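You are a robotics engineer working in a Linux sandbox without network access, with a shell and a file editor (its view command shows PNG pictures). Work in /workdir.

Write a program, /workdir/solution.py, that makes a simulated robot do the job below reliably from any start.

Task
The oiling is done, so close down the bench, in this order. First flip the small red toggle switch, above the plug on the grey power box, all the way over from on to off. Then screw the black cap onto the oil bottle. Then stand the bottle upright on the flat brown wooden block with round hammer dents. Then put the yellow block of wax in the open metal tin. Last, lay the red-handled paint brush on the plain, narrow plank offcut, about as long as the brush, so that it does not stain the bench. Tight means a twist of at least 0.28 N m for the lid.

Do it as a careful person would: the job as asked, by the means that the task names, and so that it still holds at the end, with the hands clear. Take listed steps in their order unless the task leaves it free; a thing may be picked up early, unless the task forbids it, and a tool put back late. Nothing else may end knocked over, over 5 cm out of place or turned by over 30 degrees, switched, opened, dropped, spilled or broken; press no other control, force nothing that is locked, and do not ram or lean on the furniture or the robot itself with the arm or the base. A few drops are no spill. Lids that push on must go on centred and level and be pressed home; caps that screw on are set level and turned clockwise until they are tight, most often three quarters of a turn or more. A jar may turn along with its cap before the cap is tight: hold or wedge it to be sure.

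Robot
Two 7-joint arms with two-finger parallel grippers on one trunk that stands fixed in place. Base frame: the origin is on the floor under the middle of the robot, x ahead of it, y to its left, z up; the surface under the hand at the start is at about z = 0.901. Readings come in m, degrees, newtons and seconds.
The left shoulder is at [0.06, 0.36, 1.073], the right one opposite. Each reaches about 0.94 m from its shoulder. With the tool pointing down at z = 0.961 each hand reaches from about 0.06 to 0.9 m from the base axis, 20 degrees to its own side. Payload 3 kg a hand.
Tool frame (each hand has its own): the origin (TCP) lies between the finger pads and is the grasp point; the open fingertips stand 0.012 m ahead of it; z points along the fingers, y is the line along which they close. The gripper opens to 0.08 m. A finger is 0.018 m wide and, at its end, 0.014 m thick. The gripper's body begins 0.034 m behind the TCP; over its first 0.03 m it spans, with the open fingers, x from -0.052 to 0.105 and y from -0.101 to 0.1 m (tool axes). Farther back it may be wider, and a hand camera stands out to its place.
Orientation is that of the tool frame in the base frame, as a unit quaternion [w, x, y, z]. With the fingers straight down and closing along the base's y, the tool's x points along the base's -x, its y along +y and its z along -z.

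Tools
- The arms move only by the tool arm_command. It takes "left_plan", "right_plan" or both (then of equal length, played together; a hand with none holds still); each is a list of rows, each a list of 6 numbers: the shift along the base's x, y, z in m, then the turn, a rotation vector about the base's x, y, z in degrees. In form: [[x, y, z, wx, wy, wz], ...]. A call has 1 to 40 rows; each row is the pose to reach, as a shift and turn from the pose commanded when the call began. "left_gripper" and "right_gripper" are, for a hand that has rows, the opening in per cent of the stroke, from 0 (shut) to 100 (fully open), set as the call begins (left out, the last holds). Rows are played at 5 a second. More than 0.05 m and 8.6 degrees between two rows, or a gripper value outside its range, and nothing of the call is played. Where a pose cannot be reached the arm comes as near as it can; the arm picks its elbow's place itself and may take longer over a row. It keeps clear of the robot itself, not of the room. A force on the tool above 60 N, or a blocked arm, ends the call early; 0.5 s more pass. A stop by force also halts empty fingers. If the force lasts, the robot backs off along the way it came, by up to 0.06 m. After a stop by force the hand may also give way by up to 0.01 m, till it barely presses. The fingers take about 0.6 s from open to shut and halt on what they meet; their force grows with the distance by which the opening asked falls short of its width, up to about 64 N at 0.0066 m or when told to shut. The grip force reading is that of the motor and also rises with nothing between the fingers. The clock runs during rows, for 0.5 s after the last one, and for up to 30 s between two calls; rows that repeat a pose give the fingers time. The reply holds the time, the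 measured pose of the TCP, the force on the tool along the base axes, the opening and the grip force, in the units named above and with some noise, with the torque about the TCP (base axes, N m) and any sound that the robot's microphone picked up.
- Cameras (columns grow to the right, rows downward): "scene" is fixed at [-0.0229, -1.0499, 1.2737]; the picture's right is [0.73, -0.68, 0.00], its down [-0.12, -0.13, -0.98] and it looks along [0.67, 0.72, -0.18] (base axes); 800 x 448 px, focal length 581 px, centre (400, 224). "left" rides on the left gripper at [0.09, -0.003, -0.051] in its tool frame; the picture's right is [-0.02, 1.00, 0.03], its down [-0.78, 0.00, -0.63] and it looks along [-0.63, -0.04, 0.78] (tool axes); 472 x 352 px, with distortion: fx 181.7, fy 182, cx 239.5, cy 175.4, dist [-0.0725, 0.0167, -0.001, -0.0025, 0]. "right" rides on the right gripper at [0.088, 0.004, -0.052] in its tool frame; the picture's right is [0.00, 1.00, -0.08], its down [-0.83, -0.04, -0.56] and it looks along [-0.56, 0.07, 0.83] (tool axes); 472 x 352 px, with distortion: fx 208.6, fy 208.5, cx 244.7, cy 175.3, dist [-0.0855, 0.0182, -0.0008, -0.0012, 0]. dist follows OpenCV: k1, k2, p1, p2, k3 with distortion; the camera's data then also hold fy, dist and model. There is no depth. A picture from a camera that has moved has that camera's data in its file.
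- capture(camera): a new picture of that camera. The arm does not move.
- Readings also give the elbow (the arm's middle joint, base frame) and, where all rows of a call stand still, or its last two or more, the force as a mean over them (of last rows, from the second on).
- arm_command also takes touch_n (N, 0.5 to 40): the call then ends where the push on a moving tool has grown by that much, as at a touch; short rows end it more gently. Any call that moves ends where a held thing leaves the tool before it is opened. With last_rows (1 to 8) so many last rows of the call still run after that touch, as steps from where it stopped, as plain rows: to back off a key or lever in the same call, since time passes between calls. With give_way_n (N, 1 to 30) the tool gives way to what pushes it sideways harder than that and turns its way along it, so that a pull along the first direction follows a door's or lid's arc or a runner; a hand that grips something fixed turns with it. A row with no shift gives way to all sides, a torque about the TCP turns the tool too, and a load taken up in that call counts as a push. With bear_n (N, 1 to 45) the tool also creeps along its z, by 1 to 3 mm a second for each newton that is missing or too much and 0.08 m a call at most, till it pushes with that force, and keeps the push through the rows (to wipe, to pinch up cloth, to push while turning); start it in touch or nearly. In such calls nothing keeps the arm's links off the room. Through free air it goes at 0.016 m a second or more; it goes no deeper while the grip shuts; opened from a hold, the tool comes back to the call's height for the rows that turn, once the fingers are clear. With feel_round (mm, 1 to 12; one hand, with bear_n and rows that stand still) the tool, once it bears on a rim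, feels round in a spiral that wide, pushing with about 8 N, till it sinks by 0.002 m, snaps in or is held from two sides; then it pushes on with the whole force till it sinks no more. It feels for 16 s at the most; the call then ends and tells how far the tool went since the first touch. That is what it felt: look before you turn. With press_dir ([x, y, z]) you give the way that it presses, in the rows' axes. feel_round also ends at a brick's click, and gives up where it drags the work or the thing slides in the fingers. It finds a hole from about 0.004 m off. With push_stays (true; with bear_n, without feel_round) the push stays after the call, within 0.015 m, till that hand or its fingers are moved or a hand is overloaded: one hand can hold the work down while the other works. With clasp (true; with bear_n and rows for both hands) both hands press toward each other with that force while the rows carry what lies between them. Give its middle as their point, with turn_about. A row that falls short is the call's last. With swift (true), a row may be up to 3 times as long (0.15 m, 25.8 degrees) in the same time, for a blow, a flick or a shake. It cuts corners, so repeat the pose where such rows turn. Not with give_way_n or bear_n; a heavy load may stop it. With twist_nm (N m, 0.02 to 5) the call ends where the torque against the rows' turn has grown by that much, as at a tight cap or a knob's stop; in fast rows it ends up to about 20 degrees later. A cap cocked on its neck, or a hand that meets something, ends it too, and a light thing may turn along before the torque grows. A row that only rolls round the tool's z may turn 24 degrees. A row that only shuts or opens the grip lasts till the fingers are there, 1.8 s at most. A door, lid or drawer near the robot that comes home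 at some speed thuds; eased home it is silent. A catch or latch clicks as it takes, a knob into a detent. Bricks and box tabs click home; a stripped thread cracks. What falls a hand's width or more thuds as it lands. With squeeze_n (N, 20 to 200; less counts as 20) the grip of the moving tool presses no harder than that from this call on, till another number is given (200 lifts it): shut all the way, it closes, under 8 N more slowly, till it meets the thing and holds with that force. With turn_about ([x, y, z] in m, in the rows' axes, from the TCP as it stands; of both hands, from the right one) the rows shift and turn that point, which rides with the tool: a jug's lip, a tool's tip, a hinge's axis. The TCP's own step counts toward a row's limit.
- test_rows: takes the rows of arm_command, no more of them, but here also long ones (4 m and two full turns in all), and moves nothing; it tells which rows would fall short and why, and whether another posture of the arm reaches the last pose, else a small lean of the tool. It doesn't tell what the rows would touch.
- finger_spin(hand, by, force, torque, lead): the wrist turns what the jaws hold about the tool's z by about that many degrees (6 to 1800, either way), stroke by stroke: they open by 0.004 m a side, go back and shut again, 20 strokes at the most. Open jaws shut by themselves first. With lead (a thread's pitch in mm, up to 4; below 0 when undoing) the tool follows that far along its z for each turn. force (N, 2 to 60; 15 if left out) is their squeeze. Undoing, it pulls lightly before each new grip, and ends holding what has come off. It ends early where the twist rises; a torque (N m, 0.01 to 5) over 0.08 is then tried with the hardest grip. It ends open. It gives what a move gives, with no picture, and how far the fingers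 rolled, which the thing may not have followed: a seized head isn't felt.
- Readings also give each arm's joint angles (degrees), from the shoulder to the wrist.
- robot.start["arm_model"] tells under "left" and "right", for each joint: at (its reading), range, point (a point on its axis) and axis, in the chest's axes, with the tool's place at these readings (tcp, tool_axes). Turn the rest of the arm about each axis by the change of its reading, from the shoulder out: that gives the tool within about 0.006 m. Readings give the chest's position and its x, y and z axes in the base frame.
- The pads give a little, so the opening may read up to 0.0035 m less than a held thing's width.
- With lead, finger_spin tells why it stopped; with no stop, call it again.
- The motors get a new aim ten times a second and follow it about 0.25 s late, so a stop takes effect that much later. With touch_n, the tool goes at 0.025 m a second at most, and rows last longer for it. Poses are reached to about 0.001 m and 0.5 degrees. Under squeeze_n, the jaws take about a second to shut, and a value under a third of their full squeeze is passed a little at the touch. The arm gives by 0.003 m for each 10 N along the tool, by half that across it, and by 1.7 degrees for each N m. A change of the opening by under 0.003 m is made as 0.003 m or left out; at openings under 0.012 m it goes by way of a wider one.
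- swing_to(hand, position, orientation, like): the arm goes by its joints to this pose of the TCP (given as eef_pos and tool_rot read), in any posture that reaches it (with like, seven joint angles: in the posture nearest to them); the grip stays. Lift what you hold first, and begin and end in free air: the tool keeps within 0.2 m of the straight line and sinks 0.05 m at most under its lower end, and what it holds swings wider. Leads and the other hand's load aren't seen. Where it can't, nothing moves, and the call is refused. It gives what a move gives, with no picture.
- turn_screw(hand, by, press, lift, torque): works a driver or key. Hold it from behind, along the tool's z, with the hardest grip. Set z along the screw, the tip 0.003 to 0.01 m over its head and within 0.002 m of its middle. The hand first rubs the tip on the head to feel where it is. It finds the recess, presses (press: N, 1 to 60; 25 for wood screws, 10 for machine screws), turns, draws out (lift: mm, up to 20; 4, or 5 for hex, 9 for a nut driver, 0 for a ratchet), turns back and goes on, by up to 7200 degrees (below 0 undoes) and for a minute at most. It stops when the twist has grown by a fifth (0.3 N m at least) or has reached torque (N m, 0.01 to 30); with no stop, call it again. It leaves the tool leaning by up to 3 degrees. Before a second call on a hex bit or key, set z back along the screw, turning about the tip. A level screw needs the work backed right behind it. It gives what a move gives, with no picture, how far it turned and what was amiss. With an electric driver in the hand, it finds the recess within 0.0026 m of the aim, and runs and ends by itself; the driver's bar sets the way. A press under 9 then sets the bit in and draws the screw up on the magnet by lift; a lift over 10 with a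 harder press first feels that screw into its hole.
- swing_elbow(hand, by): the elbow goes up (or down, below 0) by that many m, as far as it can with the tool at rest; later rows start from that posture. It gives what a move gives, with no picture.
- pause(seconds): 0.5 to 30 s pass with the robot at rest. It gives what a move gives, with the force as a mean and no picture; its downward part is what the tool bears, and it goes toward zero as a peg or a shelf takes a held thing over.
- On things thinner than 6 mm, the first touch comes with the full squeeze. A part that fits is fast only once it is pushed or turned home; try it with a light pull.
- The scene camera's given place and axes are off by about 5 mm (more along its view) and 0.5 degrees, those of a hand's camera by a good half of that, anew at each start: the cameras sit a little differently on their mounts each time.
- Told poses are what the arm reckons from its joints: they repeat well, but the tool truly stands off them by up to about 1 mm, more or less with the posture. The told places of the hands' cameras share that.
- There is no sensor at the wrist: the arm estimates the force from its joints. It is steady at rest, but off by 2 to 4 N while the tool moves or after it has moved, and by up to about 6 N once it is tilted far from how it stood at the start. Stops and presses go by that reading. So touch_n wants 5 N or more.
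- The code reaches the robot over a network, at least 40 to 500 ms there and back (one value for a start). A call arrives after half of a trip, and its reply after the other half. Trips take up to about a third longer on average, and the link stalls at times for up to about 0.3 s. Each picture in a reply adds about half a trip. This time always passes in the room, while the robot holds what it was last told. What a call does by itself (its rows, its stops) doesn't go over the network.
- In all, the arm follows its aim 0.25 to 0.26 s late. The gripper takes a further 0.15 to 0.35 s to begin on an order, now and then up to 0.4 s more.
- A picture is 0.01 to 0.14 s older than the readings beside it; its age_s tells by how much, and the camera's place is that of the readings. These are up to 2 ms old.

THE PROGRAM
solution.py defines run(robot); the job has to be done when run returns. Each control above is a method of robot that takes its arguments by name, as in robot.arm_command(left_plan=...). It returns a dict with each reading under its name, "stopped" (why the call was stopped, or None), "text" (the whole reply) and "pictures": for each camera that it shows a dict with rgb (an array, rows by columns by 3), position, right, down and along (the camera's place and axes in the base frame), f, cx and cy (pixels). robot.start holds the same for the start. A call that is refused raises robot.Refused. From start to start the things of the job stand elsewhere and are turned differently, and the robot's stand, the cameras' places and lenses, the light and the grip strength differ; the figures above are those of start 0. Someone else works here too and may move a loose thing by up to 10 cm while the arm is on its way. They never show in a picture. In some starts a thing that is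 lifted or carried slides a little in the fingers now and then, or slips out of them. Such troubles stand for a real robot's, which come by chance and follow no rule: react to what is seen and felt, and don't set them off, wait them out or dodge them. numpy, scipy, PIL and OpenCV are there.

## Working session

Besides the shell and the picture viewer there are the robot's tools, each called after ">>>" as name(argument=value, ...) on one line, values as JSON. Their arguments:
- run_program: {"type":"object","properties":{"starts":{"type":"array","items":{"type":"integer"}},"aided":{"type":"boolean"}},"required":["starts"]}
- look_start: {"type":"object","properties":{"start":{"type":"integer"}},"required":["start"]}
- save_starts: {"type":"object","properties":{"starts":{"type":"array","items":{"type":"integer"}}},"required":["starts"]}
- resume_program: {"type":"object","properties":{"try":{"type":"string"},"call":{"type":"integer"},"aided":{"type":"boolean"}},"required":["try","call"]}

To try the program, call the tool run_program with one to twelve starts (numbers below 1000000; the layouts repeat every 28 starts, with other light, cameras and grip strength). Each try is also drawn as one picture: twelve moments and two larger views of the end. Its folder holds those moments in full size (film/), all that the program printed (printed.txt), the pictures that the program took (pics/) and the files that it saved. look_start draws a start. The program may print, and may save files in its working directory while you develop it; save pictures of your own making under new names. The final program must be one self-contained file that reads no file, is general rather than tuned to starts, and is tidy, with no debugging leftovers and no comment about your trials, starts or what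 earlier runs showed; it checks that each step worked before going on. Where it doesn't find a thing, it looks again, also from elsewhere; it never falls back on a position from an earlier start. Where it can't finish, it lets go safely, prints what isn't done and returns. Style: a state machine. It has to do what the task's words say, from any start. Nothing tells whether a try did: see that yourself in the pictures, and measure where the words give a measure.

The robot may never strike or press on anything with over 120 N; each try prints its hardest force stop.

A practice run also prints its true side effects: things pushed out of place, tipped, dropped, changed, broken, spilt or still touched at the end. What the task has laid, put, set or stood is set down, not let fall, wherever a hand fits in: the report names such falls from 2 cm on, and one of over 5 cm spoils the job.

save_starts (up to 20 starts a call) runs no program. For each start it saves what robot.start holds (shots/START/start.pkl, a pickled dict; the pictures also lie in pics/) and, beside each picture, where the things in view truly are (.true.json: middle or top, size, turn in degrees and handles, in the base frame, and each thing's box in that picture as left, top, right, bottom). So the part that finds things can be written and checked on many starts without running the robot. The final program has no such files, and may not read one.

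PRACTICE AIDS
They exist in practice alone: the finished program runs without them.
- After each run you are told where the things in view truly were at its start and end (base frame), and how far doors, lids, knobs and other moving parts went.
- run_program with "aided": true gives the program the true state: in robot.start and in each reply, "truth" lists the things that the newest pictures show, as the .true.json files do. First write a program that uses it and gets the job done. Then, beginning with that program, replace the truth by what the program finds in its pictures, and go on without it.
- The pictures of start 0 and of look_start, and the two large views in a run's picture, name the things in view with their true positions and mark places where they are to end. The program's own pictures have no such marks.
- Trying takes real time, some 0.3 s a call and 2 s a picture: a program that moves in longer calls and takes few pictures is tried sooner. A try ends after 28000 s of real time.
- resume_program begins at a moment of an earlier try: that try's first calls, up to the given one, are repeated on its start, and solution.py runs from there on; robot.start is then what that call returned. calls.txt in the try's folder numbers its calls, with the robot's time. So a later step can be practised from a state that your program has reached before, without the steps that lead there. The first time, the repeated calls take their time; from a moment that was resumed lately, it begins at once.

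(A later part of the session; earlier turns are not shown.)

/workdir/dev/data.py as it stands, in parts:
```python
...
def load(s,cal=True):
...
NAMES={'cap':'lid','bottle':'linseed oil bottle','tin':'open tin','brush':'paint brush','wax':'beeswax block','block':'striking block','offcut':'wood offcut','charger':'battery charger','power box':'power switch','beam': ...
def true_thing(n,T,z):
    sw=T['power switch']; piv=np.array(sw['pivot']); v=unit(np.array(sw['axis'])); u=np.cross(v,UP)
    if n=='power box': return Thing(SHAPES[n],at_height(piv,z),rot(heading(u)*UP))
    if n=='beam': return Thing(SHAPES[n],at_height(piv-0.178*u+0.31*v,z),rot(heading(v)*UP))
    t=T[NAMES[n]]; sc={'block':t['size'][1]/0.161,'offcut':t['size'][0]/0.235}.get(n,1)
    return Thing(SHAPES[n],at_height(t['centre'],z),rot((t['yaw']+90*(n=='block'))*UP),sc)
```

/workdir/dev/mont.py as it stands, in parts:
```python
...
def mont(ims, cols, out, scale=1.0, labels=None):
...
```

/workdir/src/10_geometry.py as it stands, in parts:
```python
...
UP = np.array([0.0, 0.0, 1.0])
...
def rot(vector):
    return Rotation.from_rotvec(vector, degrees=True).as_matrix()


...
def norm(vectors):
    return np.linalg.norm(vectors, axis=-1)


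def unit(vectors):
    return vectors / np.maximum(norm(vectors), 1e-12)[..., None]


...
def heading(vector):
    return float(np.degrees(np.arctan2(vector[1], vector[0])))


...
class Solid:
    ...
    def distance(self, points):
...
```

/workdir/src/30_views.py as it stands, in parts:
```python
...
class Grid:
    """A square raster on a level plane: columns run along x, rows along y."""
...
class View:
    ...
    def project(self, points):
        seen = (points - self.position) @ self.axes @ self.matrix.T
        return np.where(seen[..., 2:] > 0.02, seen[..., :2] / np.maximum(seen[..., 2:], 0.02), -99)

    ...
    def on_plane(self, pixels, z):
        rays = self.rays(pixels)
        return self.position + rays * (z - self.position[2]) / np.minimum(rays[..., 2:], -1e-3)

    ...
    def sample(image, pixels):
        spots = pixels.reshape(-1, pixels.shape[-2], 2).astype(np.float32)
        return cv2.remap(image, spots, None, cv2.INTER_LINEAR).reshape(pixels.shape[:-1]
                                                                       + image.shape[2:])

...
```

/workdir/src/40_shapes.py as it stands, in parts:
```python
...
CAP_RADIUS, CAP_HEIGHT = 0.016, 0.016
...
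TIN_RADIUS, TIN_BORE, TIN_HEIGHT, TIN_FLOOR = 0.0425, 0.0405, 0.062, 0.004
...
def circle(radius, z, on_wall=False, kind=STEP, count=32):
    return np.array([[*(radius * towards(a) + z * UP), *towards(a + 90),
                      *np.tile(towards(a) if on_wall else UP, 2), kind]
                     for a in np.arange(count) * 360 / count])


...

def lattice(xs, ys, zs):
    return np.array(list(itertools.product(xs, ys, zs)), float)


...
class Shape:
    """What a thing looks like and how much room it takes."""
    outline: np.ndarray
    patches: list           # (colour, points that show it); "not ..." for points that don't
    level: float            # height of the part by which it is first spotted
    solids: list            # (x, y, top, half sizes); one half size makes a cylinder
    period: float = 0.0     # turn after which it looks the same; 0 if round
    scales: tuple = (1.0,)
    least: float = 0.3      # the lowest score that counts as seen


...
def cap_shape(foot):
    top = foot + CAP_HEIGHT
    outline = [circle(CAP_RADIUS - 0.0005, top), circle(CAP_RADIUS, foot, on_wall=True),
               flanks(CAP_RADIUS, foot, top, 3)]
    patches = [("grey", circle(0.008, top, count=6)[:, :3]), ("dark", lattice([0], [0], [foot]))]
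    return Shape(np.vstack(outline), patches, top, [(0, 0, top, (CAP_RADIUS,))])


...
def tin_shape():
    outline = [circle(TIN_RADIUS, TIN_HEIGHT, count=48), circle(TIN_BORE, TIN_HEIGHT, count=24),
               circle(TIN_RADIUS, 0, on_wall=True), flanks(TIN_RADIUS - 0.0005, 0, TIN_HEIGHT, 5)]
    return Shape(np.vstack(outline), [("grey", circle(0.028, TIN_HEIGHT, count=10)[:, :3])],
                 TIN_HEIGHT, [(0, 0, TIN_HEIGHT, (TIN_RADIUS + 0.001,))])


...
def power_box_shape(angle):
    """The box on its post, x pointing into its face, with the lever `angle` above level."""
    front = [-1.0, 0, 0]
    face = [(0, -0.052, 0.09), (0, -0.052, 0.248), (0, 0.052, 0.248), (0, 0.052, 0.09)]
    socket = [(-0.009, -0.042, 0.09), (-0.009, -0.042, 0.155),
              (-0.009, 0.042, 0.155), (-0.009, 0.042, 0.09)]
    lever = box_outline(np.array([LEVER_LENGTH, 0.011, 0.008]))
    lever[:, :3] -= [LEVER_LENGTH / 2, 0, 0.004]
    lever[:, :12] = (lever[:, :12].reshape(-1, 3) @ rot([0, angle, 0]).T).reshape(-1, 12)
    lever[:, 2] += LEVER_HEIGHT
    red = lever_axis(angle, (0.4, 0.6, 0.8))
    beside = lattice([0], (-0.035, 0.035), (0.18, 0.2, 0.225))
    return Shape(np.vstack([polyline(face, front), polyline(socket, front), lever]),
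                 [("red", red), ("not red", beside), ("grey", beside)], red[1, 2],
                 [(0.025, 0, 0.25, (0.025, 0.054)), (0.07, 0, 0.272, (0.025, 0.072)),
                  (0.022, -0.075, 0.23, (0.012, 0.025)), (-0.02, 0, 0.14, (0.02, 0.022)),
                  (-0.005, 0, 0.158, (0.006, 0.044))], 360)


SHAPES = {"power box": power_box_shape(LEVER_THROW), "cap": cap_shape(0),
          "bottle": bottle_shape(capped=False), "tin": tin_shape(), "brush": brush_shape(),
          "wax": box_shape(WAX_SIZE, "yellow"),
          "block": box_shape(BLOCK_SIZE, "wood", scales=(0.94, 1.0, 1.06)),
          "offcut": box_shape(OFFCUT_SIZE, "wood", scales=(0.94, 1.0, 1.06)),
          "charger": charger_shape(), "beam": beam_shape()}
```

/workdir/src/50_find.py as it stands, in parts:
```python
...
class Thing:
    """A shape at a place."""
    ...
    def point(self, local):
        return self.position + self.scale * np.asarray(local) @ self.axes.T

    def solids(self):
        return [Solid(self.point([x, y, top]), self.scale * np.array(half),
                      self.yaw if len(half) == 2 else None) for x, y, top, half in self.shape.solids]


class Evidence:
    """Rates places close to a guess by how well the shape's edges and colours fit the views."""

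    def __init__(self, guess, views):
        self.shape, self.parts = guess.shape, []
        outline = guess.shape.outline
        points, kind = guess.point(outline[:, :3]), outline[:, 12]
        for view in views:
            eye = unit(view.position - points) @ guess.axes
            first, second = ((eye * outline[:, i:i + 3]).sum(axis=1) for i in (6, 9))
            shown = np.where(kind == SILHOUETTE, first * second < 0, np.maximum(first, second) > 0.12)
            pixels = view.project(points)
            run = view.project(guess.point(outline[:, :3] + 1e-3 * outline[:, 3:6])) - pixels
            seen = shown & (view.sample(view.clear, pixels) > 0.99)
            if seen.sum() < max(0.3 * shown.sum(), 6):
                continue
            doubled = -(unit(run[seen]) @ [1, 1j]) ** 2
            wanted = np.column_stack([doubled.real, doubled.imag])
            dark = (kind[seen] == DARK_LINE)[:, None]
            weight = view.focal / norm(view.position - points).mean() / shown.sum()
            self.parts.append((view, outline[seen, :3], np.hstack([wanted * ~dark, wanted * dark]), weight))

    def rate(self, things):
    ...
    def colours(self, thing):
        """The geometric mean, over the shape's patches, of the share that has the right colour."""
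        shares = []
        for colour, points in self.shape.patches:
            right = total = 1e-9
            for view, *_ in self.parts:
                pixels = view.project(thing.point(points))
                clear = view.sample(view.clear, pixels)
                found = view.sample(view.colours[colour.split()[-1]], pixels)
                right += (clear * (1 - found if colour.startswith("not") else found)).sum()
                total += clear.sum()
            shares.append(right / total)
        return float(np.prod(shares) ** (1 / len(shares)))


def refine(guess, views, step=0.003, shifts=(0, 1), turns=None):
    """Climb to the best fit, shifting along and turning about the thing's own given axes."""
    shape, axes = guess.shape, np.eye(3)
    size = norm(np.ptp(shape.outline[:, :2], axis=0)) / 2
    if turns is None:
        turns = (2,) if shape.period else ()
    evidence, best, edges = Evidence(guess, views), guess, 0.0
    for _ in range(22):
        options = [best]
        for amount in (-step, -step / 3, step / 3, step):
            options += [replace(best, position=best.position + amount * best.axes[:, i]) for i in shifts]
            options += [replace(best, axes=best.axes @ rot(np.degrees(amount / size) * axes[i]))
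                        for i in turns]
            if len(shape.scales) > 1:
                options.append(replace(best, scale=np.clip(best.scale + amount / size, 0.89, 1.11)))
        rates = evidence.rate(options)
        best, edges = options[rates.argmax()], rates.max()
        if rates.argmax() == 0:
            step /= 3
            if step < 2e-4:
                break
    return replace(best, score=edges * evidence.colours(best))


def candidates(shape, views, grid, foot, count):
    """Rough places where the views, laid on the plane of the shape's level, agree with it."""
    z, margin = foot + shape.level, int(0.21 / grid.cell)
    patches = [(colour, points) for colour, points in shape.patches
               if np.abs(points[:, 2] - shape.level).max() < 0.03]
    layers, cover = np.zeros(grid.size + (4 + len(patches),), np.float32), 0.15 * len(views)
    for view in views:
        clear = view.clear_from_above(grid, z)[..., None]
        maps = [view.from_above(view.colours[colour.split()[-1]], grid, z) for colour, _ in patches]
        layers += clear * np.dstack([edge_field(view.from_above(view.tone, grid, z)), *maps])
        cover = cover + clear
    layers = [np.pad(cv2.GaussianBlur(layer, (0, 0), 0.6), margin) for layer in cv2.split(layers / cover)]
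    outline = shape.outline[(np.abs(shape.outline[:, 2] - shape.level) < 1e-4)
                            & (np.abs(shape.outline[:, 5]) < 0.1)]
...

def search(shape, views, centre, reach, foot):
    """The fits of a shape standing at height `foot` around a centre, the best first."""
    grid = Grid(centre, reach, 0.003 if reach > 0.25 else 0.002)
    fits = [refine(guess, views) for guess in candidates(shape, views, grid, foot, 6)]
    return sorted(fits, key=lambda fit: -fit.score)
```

```bash
cd /workdir && cat dev/collect.py dev/data.py dev/t_survey.py dev/mont.py
```

```text
import pickle
SURVEY=[(0.38,0,1.28,0,-12),(0.50,0.09,1.25,-55,0),(0.52,0,1.27,0,-15),(0.50,-0.09,1.25,55,0),(0.61,0,1.25,0,15)]
def look_pose(hand,target,dist,pitch,yaw):
    R=tool_axes(yaw,pitch-24)
    ray=np.sin(np.radians(pitch))*towards(yaw)-np.cos(np.radians(pitch))*UP
    return target-dist*ray-R@hand.model.lens,R
def run(robot):
    rd=dict(robot.start); H={s:Hand(robot,rd,s) for s in('left','right')}; H['left'].other=H['right']; H['right'].other=H['left']
    T={}; pics=[]; log=open('log.txt','w')
    def tr(r):
        for t in r.get('truth',[]):
            o=T.get(t['name'])
            if o and t['name'] not in('wood chip','oak peg') and norm(np.array(o['centre'])-t['centre'])>0.005: print('MOVED',t['name'],rd['t'],o['centre'],t['centre'],H['left'].pose[0],H['right'].pose[0],file=log)
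            T[t['name']]=t
    def keep(p,s,tag):
        p=dict(p); p.update(cam=s,tag=tag,truth=dict(T),readings={k:v for k,v in rd.items() if k not in('pictures','truth','text')}); pics.append(p)
    def snap(s,tag):
        r=robot.capture(camera=s); tr(r); keep(r['pictures'][s],s,tag)
    tr(robot.start)
    for s,p in robot.start['pictures'].items(): keep(p,s,'survey' if s!='scene' else 'scene')
    mid=np.clip(np.mean([h.pose[0][1] for h in H.values()]),-0.25,0.25)
    for x,dy,z,yaw,tilt in SURVEY:
        L={s:h.rows(line(h.pose,h.model.drawn_in(np.array([x,mid+dy-0.2*h.model.mirror,z]),tool_axes(yaw,tilt)))) for s,h in H.items()}
        n=max(map(len,L.values()))
        r=H['left'].call('arm_command',**{s+'_plan':l+[l[-1]]*(n+1-len(l)) for s,l in L.items()})
        if r['stopped']: print(r['stopped'],file=log)
        for s in H: snap(s,'survey')
    z0=T['linseed oil bottle']['foot_top_z'][0]
    sw=T['power switch']; piv=np.array(sw['pivot']); v=unit(np.array(sw['axis'])); u=np.cross(v,UP)
    h=H['right' if piv[1]<0 else 'left']
    o=h.other; o.move(np.array([0.33,-0.5*o.model.mirror,1.3]),tool_axes(0),step=0.045)
    def solids():
        B=T['linseed oil bottle']['centre']
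        return [Solid(np.array([0.7,0,z0+0.07]),(3,3),0),Solid(at_height(B,z0+0.17),(0.035,)),Solid(at_height(piv+0.04*u,z0+0.29),(0.07,0.09),heading(u)),Solid(at_height(piv-0.13*u+0.65*v,z0+0.14),(0.12,0.35),heading(u))]
    rng=np.random.default_rng(int(robot.start['pictures']['left']['f']*10))
    for name,dist in [('power switch',0.17),('paint brush',0.24),('lid',0.2),('linseed oil bottle',0.15),('beeswax block',0.2),('wood offcut',0.27),('striking block',0.25),('open tin',0.18)]:
        if name not in T: print('no',name,file=log); continue
        for side in (-1,1):
            t=T[name]; c=np.array(t['centre'])
            if 'foot_top_z' in t: c[2]=t['foot_top_z'][1]
            base=heading(c-h.model.shoulder) if name!='power switch' else heading(u)
            p0=70 if name=='power switch' else 25
            C=[(abs(dy-35)/30+abs(dp)/15+dd/0.04,look_pose(h,c,dist+dd,p0+dp,base+side*dy)) for dy in(15,25,35,55) for dp in(-10,0,10,20,30) for dd in(0,0.04,0.08,0.14)]
            C.sort(key=lambda a:a[0]); poses=[a[1] for a in C]
            idx,q=h.model.postures(poses); S=solids()
            ok=h.clearance(q,S,0.08)>0.025
            way=None
            for i in sorted(set(idx[ok]))[:8]:
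                way=h.way_by_rows(poses[i],S,0.08,(0,z0+0.22,z0+0.33),lambda q:True)
                if way: break
            if not way: print('no way',name,side,file=log); continue
            h.go(way); snap(h.side,name)
    pickle.dump(pics,open('pics.pkl','wb')); log.close()
import glob,pickle,re,time,sys,os
os.environ.setdefault('OPENBLAS_NUM_THREADS','1')
sys.path.insert(0,'/workdir/dev')
from mont import mont
for f in sorted(glob.glob('/workdir/src/*.py')): exec(compile(open(f).read(),f,'exec'))
cv2.setNumThreads(1)
np.set_printoptions(precision=1,suppress=True,linewidth=200)
RUNS={int(re.search(r'start(\d+)',d).group(1)):d for d in sorted(glob.glob('/workdir/runs/00[89]_*')+glob.glob('/workdir/data/*'))}
def load(s,cal=True):
    P=[p for p in pickle.load(open(RUNS[s]+'/pics.pkl','rb')) if p['cam']!='scene']
    st=dict(P[0]['readings']); st['pictures']={p['cam']:p for p in P[:2]}
    M={h:ArmModel(st,h) for h in('left','right')}; mounts={h:np.zeros(6) for h in M}
    V=[]
    for p in P:
        r=p['readings']; C=[M[h].hull(np.array(r[h+'_joint angles']),np.vstack([M[h].body,M[h].finger_spheres(r[h+'_opening'])]+([p['load'][h]] if 'load' in p else []))) for h in M]
        v=View(p,mounts[p['cam']],np.vstack([c[0][0] for c in C]),np.concatenate([c[1] for c in C])); v.tag=p['tag']; v.truth=p['truth']; v.cam=p['cam']; v.readings=r; V.append(v)
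    T={}
    for p in P[::-1]: T.update(p['truth'])
    S=[v for v in V if v.tag=='survey']; mid=np.mean([v.position[1] for v in S[2:]])
    z=None
    if cal:
        f=RUNS[s]+'/cal.pkl'
        if cal=='new' or not os.path.exists(f):
            z=calibrate(S,list(mounts.values()),Grid(np.array([0.65,mid]),0.55,0.002)); pickle.dump((z,mounts),open(f,'wb'))
        else:
            z,m=pickle.load(open(f,'rb'))
            for h in m: mounts[h][:]=m[h]
            for v in V: v.apply_mount()
    return V,T,z,mounts,mid
NAMES={'cap':'lid','bottle':'linseed oil bottle','tin':'open tin','brush':'paint brush','wax':'beeswax block','block':'striking block','offcut':'wood offcut','charger':'battery charger','power box':'power switch','beam':'open tin'}
def true_thing(n,T,z):
    sw=T['power switch']; piv=np.array(sw['pivot']); v=unit(np.array(sw['axis'])); u=np.cross(v,UP)
    if n=='power box': return Thing(SHAPES[n],at_height(piv,z),rot(heading(u)*UP))
    if n=='beam': return Thing(SHAPES[n],at_height(piv-0.178*u+0.31*v,z),rot(heading(v)*UP))
    t=T[NAMES[n]]; sc={'block':t['size'][1]/0.161,'offcut':t['size'][0]/0.235}.get(n,1)
    return Thing(SHAPES[n],at_height(t['centre'],z),rot((t['yaw']+90*(n=='block'))*UP),sc)
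exec(open('/workdir/dev/data.py').read())
from multiprocessing import Pool
names=sys.argv[1:] or list(SHAPES)
def f(s):
    V,T,z,m,mid=load(s); S=[v for v in V if v.tag=='survey']; out={}
    for n in names:
        t=time.time(); tt=true_thing(n,T,z)
        F=search(SHAPES[n],S,np.array([0.65,mid]),0.62,z)
        good=[a for a in F if norm(a.position-tt.position)<0.012]; bad=[a for a in F if norm(a.position-tt.position)>=0.012]
        g=good[0] if good else None
        out[n]=(g.score if g else -refine(tt,S).score,bad[0].score if bad else 0,1e3*norm(g.position-tt.position) if g else 99,abs(wrap(g.yaw-tt.yaw,SHAPES[n].period)) if g and SHAPES[n].period else 0,time.time()-t)
    return out
O=Pool(2).map(f,sorted(RUNS))
print(' '*8,*['%3d'%s for s in sorted(RUNS)])
for n in names:
    a=np.array([o[n] for o in O]); print(n,'time %.1f'%a[:,4].mean(),'err mean %.1f max %.1f yaw max %.1f'%(a[:,2].mean(),a[:,2].max(),a[:,3].max()))
    for k,l in enumerate(['true','false']): print('%8s'%l,*['%3d'%(100*x) for x in a[:,k]])
import cv2, numpy as np, sys
def mont(ims, cols, out, scale=1.0, labels=None):
    h=max(i.shape[0] for i in ims); w=max(i.shape[1] for i in ims)
    rows=(len(ims)+cols-1)//cols
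    M=np.zeros((rows*h,cols*w,3),np.uint8)
    for k,i in enumerate(ims):
        if i.ndim==2: i=cv2.cvtColor(i,cv2.COLOR_GRAY2BGR)
        i=i.copy()
        if labels is not None: cv2.putText(i,str(labels[k]),(4,18),0,0.6,(0,255,255),2)
        M[k//cols*h:k//cols*h+i.shape[0],k%cols*w:k%cols*w+i.shape[1]]=i
    if scale!=1: M=cv2.resize(M,None,fx=scale,fy=scale,interpolation=cv2.INTER_AREA if scale<1 else cv2.INTER_CUBIC)
    cv2.imwrite(out,M)
```

```bash
cd /workdir && cat > dev/show.py <<'EOF'
exec(open('/workdir/dev/data.py').read())
s=int(sys.argv[1]); tags=sys.argv[2].split(',')
V,T,z,m,mid=load(s)
ims=[cv2.cvtColor(v.rgb.clip(0,255).astype(np.uint8),cv2.COLOR_RGB2BGR) for v in V if any(t in v.tag for t in tags)]
mont(ims,4,'/workdir/tmp/a.png',0.9)
EOF
python dev/show.py 2 survey
```

```text
(no output)
```

View /workdir/tmp/a.png

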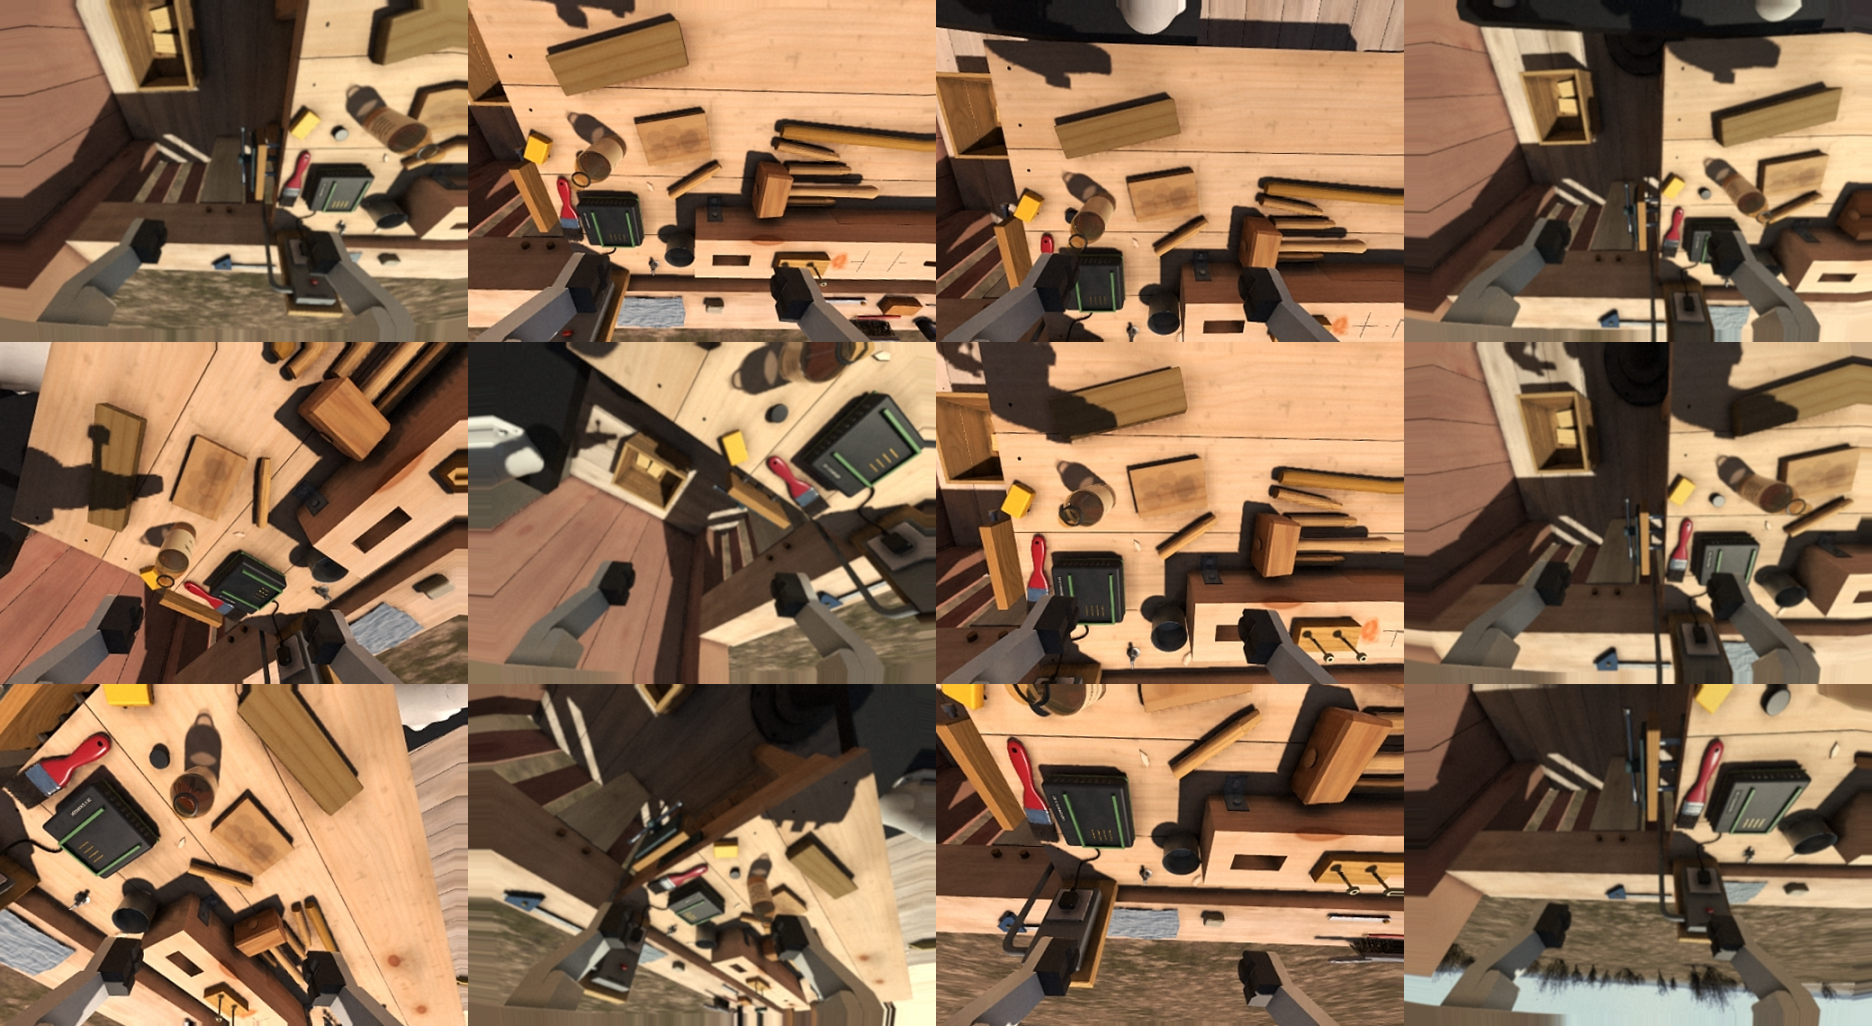

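```bash
cd /workdir && cat > dev/show2.py <<'EOF'
import sys,glob,cv2
sys.path.insert(0,'/workdir/dev')
from mont import mont
S=list(map(int,sys.argv[1:]))
ims=[cv2.imread(glob.glob(f'/workdir/shots/{s}/pics/*scene.png')[0]) for s in S]
mont(ims,3,'/workdir/tmp/a.png',0.8,S)
EOF
ls shots/2 shots/2/pics; python dev/show2.py 2 4 21 25 0 1
```

```text
shots/2:
pics
start.pkl

shots/2/pics:
000_left.json
000_left.png
000_left.true.json
000_right.json
000_right.png
000_right.true.json
000_scene.json
000_scene.png
000_scene.true.json
```

View /workdir/tmp/a.png

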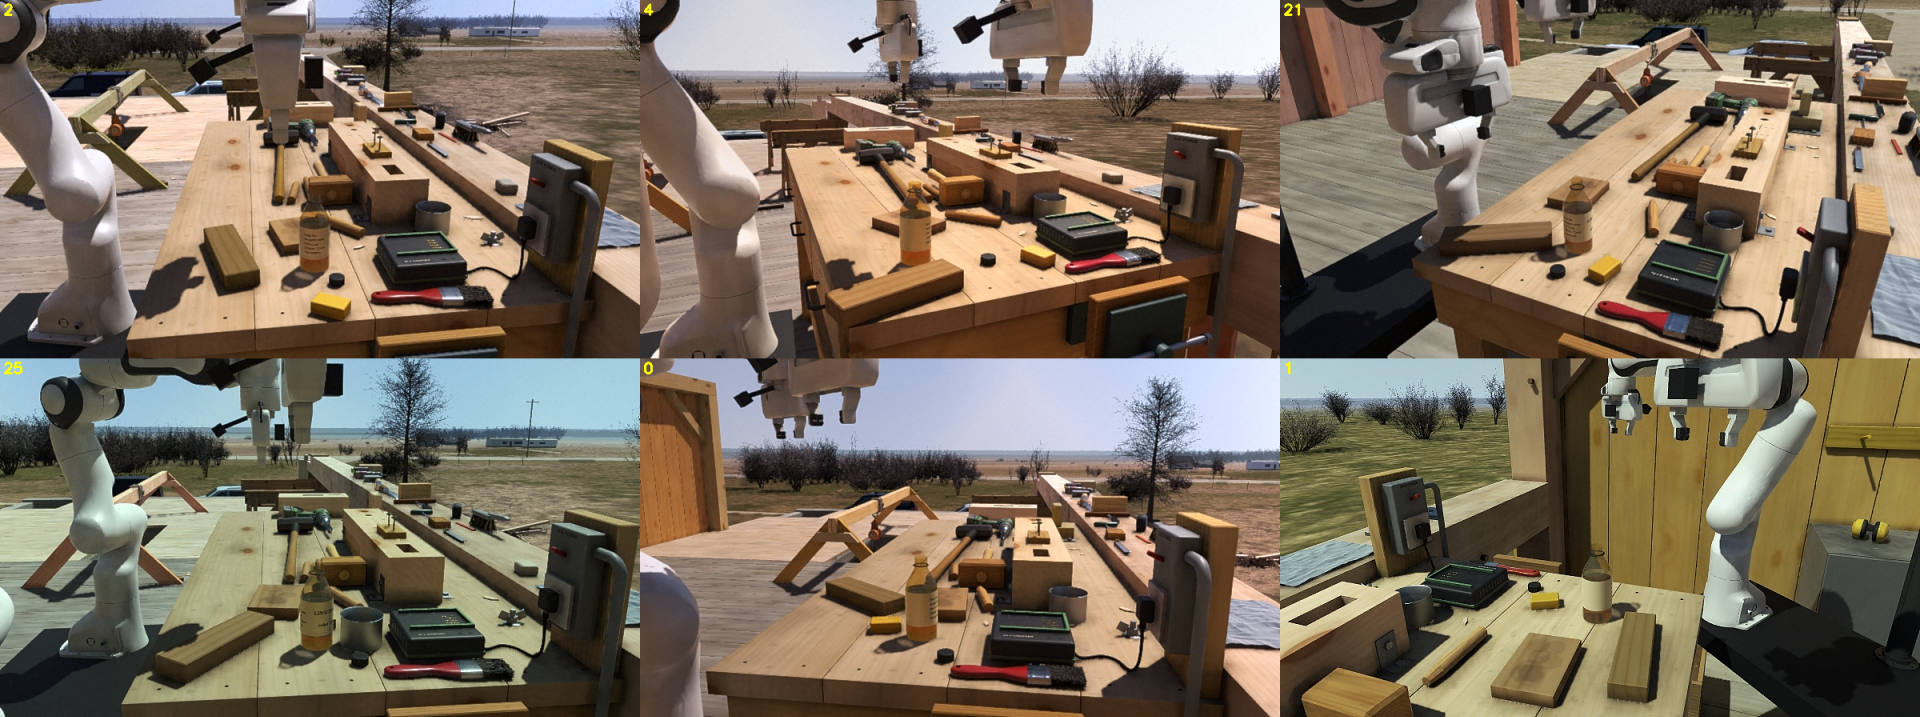

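```bash
cd /workdir && python - <<'EOF'
import re
p='src/50_find.py'; s=open(p).read()
s=s.replace('''    patches = [(colour, points) for colour, points in shape.patches
               if np.abs(points[:, 2] - shape.level).max() < 0.03]
''','''    patches = [patch for patch in shape.patches if patch[0].endswith(shape.patches[0][0])]
''')
s=s.replace('''def search(shape''','''def facing_robot(guess, views):
    """Turn a thing about its coloured spot to where its upright front fits the views best."""
    local = guess.shape.patches[0][1].mean(axis=0)
    spot = guess.point(local)
    turns = [rot((heading(spot) + angle) * UP) for angle in range(-60, 61, 4)]
    options = [replace(guess, position=spot - axes @ local, axes=axes) for axes in turns]
    return options[Evidence(options[len(options) // 2], views).rate(options).argmax()]


def search(shape''')
s=s.replace('''    fits = [refine(guess, views) for guess in candidates(shape, views, grid, foot, 6)]
    return sorted(fits, key=lambda fit: -fit.score)''','''    guesses = candidates(shape, views, grid, foot, 6)
    if shape.upright:
        guesses = [facing_robot(guess, views) for guess in guesses]
    return sorted((refine(guess, views) for guess in guesses), key=lambda fit: -fit.score)''')
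open(p,'w').write(s)
p='src/40_shapes.py'; s=open(p).read()
s=s.replace('''    least: float = 0.3 ''','''    upright: bool = False   # its turn shows in its front only, not from above
    least: float = 0.3 ''')
s=s.replace('''(-0.005, 0, 0.158, (0.006, 0.044))], 360)''','''(-0.005, 0, 0.158, (0.006, 0.044))], 360, upright=True)''')
open(p,'w').write(s)
EOF
python dev/t_survey.py "power box" brush charger cap
cat > dev/crop.py <<'EOF'
exec(open('/workdir/dev/data.py').read())
def crop(v,th,R=None,draw=True,size=200,others=()):
    pts=th.point(th.shape.outline[:,:3]); px=v.project(pts); c=(px.max(0)+px.min(0))/2; R=R or max(12,0.75*np.ptp(px,axis=0).max())
    k=size/(2*R); A=np.array([[k,0,size/2-k*c[0]],[0,k,size/2-k*c[1]]])
    im=cv2.warpAffine(cv2.cvtColor((v.rgb*(0.6+0.4*v.clear[...,None])).clip(0,255).astype(np.uint8),cv2.COLOR_RGB2BGR),A,(size,size),flags=cv2.INTER_CUBIC)
    if draw:
      for t,col in [(th,(0,255,0))]+[(o,(255,0,255)) for o in others]:
        for view,points,*_ in Evidence(t,[v]).parts:
            for q in v.project(t.point(points))@A[:,:2].T+A[:,2]: cv2.circle(im,(int(q[0]+.5),int(q[1]+.5)),0,col,-1)
    return im
if __name__=='__main__' and sys.argv[0].endswith('crop.py'):
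    n=sys.argv[1]; ims=[]; L=[]
    for s in map(int,sys.argv[2:]):
        V,T,z,m,mid=load(s); tt=true_thing(n,T,z)
        for v in V:
            e=Evidence(tt,[v])
            if e.parts and v.tag in('survey',NAMES[n]): ims.append(crop(v,tt)); L.append('%d %.2f %.2f'%(s,e.rate([tt])[0],e.colours(tt)))
    mont(ims,9,'/workdir/tmp/a.png',1,L)
EOF
python dev/crop.py cap 2 25 1
```

```text
           1   2   3   4   5   6   9  11  13  15  19  21  22  25
power box time 0.2 err mean 29.2 max 99.0 yaw max 1.9
    true -49 -44  53 -43  44  46  46  42  42  48  46  48  45 -42
   false   5   2   0   2   0   0   0   0   0   0   0   0   0   4
brush time 0.6 err mean 2.8 max 4.5 yaw max 1.1
    true  41  34  42  42  38  45  49  32  39  45  46  39  40  41
   false   4   0   2   9   0   0  16  10   0  14  15   7   5   4
charger time 0.3 err mean 3.2 max 6.6 yaw max 1.1
    true  33  40  33  41  34  33  26  28  33  36  39  23  29  36
   false  24  28  24  26  23  23  19  20  22  24  18  27  21  19
cap time 0.2 err mean 1.1 max 2.2 yaw max 0.0
    true  33  14  32  29  33  31  35  28  36  36  42  26  38  14
   false  19  14  16  17  15  20  22  16  13  12  16  21  20  19
```

View /workdir/tmp/a.png

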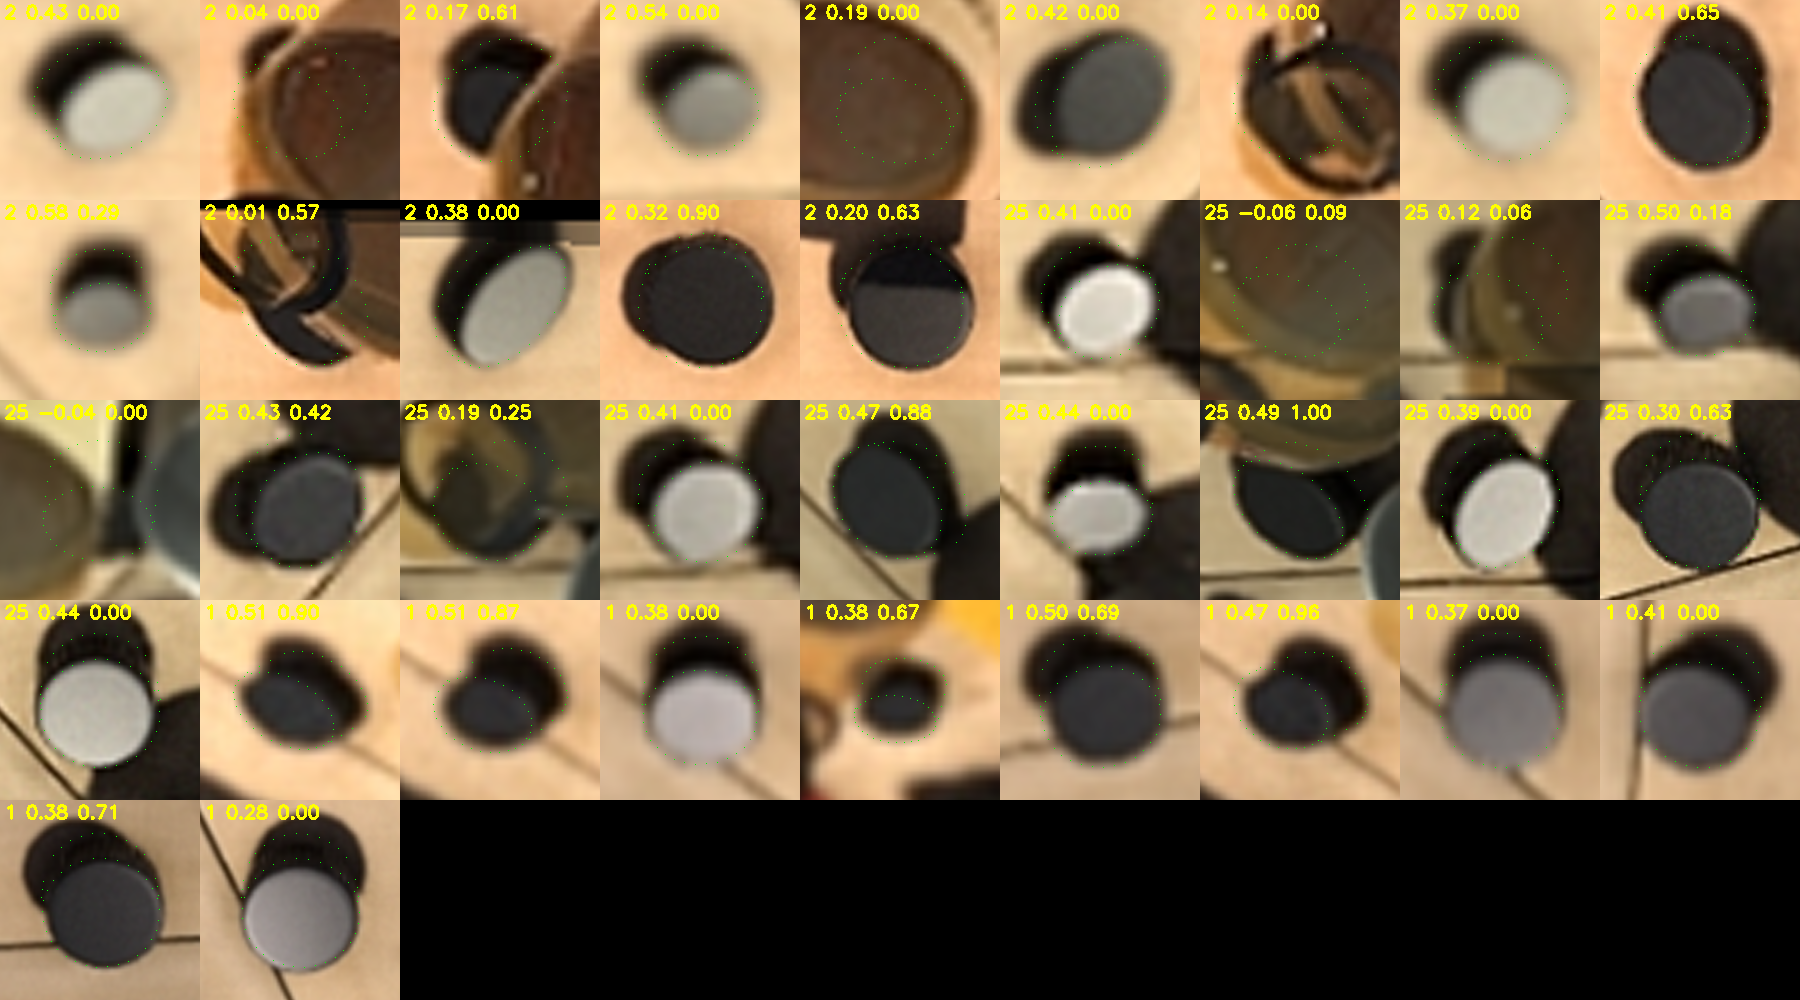

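```bash
cd /workdir && python dev/crop.py "power box" 1 2 4 25 3
```

```text
(no output)
```

View /workdir/tmp/a.png

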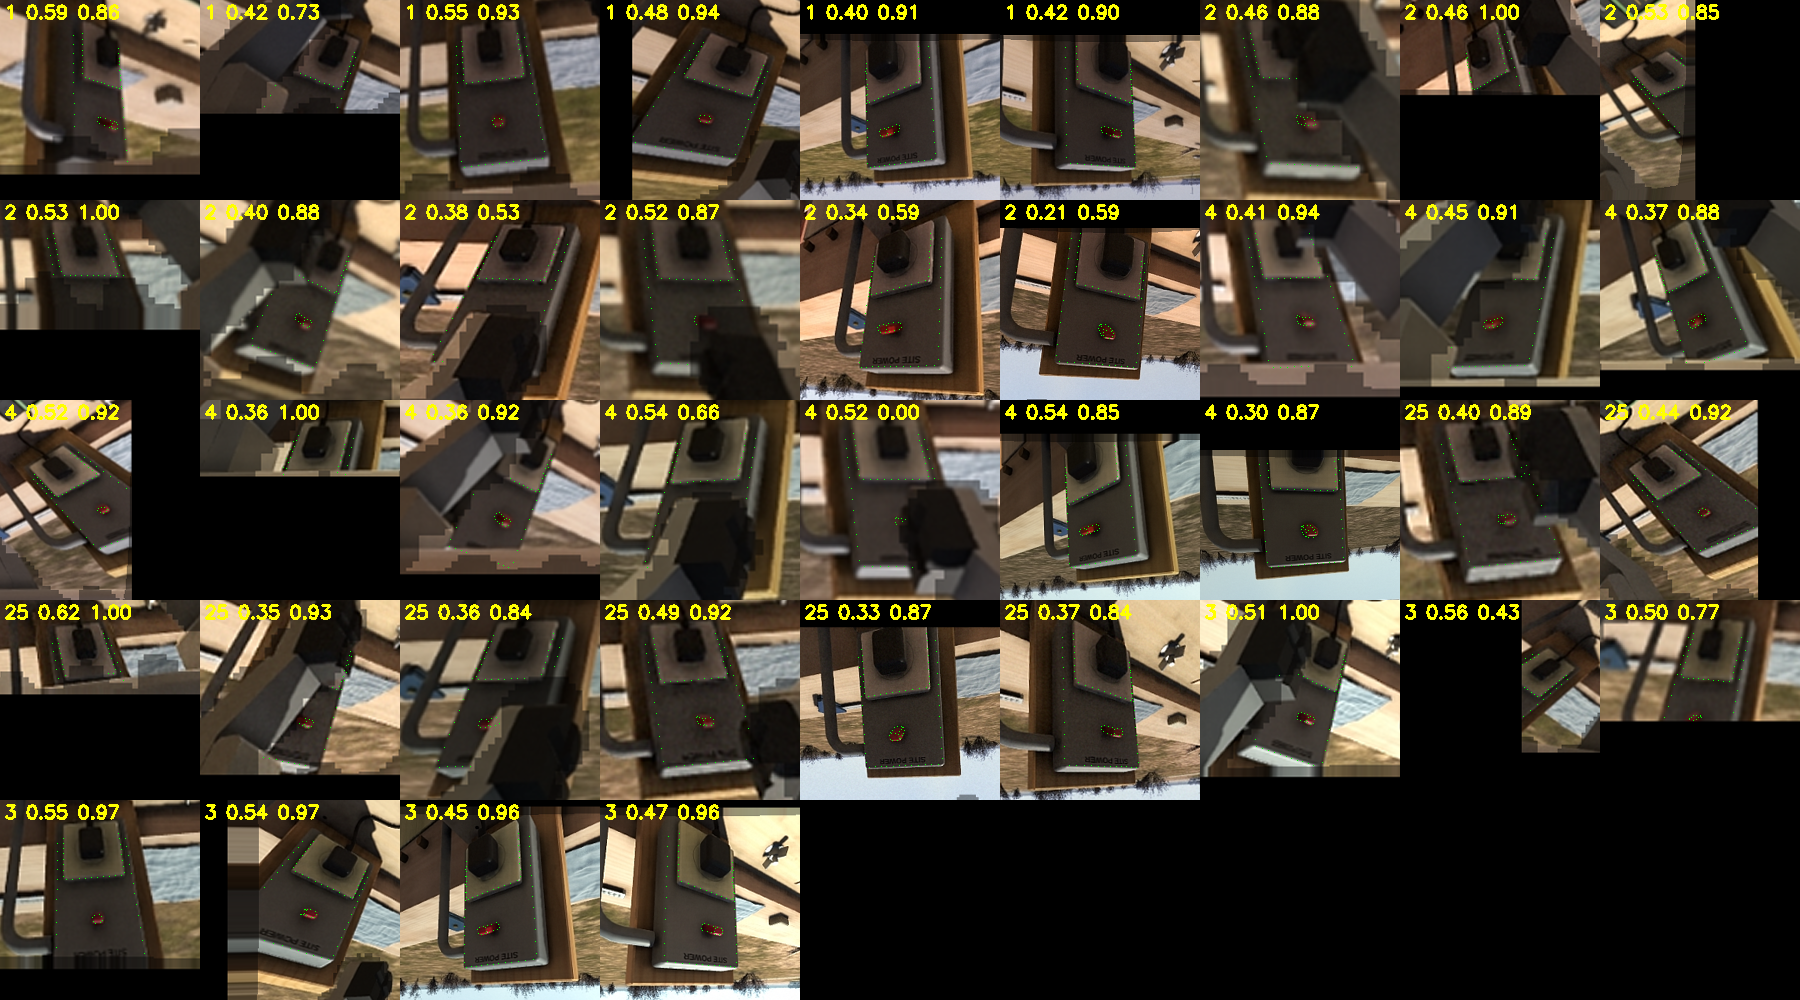

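```bash
cd /workdir && python - <<'EOF'
import re
p='src/50_find.py'; s=open(p).read()
a=s.index('def facing_robot'); 
s=s[:a]+'''def upright_candidates(shape, views, grid, foot, count):
    """Rough places from small spots of the shape's colour, each turned to where it fits best."""
    colour, local = shape.patches[0][0], shape.patches[0][1].mean(axis=0)
    spots, found = [], []
    for view in views:
        tint = view.colours[colour] * view.clear
        plain = cv2.blur(np.maximum(view.colours["grey"], view.colours["dark"]), (21, 21))
        _, _, sizes, pixels = cv2.connectedComponentsWithStats((tint > 0.4).astype(np.uint8))
        merits = view.sample((tint - cv2.blur(tint, (21, 21))) * plain, pixels)
        spots += [(merit, spot) for merit, spot, area in
                  zip(merits, view.on_plane(pixels, foot + shape.level), sizes[:, cv2.CC_STAT_AREA])
                  if 3 < area < 600 and norm(spot[:2] - grid.centre[:2]) < grid.reach]
    for _, spot in sorted(spots, key=lambda entry: -entry[0])[:3 * count]:
        turns = [rot((heading(spot) + angle) * UP) for angle in range(-60, 61, 4)]
        options = [Thing(shape, spot - axes @ local, axes) for axes in turns]
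        found.append(options[Evidence(options[len(options) // 2], views).rate(options).argmax()])
    return found


def search(shape, views, centre, reach, foot, screens=()):
    """The fits of a shape standing at height `foot` around a centre, the best first."""
    grid = Grid(centre, reach, 0.003 if reach > 0.25 else 0.002)
    guesses = (upright_candidates if shape.upright else candidates)(shape, views, grid, foot, 6)
    return sorted((refine(guess, views, screens) for guess in guesses), key=lambda fit: -fit.score)


'''
s=s.replace('''class Evidence:
    """Rates places close to a guess by how well the shape's edges and colours fit the views."""

    def __init__(self, guess, views):
        self.shape, self.parts = guess.shape, []
''','''def in_sight(points, eye, screens):
    """Which of the points no solid hides from the eye."""
    rays = points[:, None] + np.linspace(0.015, 0.24, 16)[:, None] * unit(eye - points)[:, None]
    middle, spread = rays.mean(axis=0), norm(np.ptp(points, axis=0))
    free = np.ones(len(points), bool)
    for solid in screens:
        if solid.distance(middle).min() < spread:
            free &= solid.distance(rays).min(axis=1) > 0
    return free


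class Evidence:
    """Rates places close to a guess by how well the shape's edges and colours fit the views."""

    def __init__(self, guess, views, screens=()):
        self.shape, self.parts, self.screens = guess.shape, [], screens
''')
s=s.replace('''            seen = shown & (view.sample(view.clear, pixels) > 0.99)
''','''            seen = shown & (view.sample(view.clear, pixels) > 0.99)
            seen &= in_sight(points, view.position, screens if seen.any() else ())
''')
s=s.replace('''                clear = view.sample(view.clear, pixels)
''','''                clear = view.sample(view.clear, pixels)
                clear *= in_sight(thing.point(points), view.position, self.screens)
''')
s=s.replace('def refine(guess, views, step','def refine(guess, views, screens=(), step').replace('Evidence(guess, views), guess','Evidence(guess, views, screens), guess')
open(p,'w').write(s)
p='src/40_shapes.py'; s=open(p).read()
s=s.replace('''    patches = [("grey", circle(0.008, top, count=6)[:, :3]), ("dark", lattice([0], [0], [foot]))]
''','''    patches = [("grey", ring(0.008, top)), ("dark", ring(0.013, foot + 0.004))]
    if not foot:
        patches.append(("not dark", ring(0.036, CAP_HEIGHT / 2)))
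''')
s=s.replace('''def lattice(''','''def ring(radius, z):
    return circle(radius, z, count=10)[:, :3]


def lattice(''').replace('circle(0.028, TIN_HEIGHT, count=10)[:, :3]','ring(0.028, TIN_HEIGHT)')
open(p,'w').write(s)
p='dev/t_survey.py'; s=open(p).read()
s=s.replace("        F=search(SHAPES[n],S,np.array([0.65,mid]),0.62,z)","        scr=[so for k in('bottle','beam','tin','charger') if k!=n and n not in('bottle','beam','charger','power box') for so in true_thing(k,T,z).solids()]\n        F=search(SHAPES[n],S,np.array([0.65,mid]),0.62,z,scr)")
s=s.replace("bad=[a for a in F if norm(a.position-tt.position)>=0.012]","bad=[a for a in F if norm(a.position-tt.position)>=0.012]; far=[a for a in F if norm(a.position-tt.position)>=0.08]").replace("time.time()-t)","time.time()-t,far[0].score if far else 0)").replace("enumerate(['true','false'])","[(0,'true'),(1,'false'),(5,'far')]")
open(p,'w').write(s)
EOF
python dev/t_survey.py
```

```text
           1   2   3   4   5   6   9  11  13  15  19  21  22  25
power box time 0.2 err mean 1.6 max 4.2 yaw max 3.6
    true  49  43  53  44  44  47  45  42  42  48  46  48  45  42
   false   3   1  19   2   2   2  11   2   4   2   4   2  14   9
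     far   3   1   2   2   2   2  11   2   4   2   3   2  14   9
cap time 0.2 err mean 1.1 max 2.2 yaw max 0.0
    true  38  35  43  41  44  44  42  32  45  45  44  41  45  36
   false  14  10   8  19  14  14  15  11  11  11  15  21  14  26
     far  14  10   8  19  14  14  15  11  11  10  15  21  14  26
bottle time 0.2 err mean 1.4 max 2.5 yaw max 0.0
    true  40  41  44  42  29  42  37  32  39  40  40  41  43  38
   false   4   6   7   6   6   8   7   8   6   8   6   3   8   6
     far   4   6   7   4   6   8   7   8   6   8   6   3   8   5
tin time 0.3 err mean 1.3 max 3.3 yaw max 0.0
    true  49  45  56  51  48  46  44  44  47  48  47  50  51  44
   false  19  18  19  20  18  19  19  21  20  19  21  21  18  18
     far  19  18  19  20  18  19  19  21  20  19  21  21  18  18
brush time 0.6 err mean 2.9 max 4.4 yaw max 1.2
    true  41  35  42  42  39  45  49  32  39  45  46  39  40  42
   false   4   0   2   8   0   0  16  10   0  14  15   8   5   5
     far   4   0   2   8   0   0   3  10   0   0   0   8   5   5
wax time 0.3 err mean 1.2 max 2.0 yaw max 2.0
    true  40  39  41  30  26  46  21  45  35  43  32  38  20  44
   false  10  59   0   0   0  12   0   0   9  11   6  15   4   0
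     far   0  59   0   0   0   0   0   0   0   1   6   0   0   0
block time 0.7 err mean 1.2 max 2.4 yaw max 0.6
    true  58  53  57  51  56  54  50  54  50  49  53  54  55  61
   false  32  43  39  39  41  29  45  38  32  38  47  41  37  36
     far   0  39   0  24   0   0   0   0   0   0   0  30   0   0
offcut time 0.6 err mean 1.0 max 2.6 yaw max 0.5
    true  63  59  70  55  62  58  66  57  61  64  56  44  60  52
   false  31  36  40  32  40  42  33  33  33  33  30  29  37  35
     far   0  25   0  32  21   0   0   0   0  22  23  29   0  30
charger time 0.3 err mean 3.2 max 6.6 yaw max 1.1
    true  33  40  33  41  34  33  26  28  33  36  39  23  29  36
   false  24  28  24  26  23  23  19  20  22  24  18  27  21  19
     far   0   0   0   0   0   0   0   0   0   0   0   0   0   0
beam time 0.6 err mean 1.9 max 4.6 yaw max 0.7
    true  57  54  59  52  58  59  58  61  61  64  59  61  66  62
   false  48  45  49  47  48  47  49  53  51  49  48  53  56  54
     far  48  45  49  47  48  47  49  53  51  49  48  53  56  54
```

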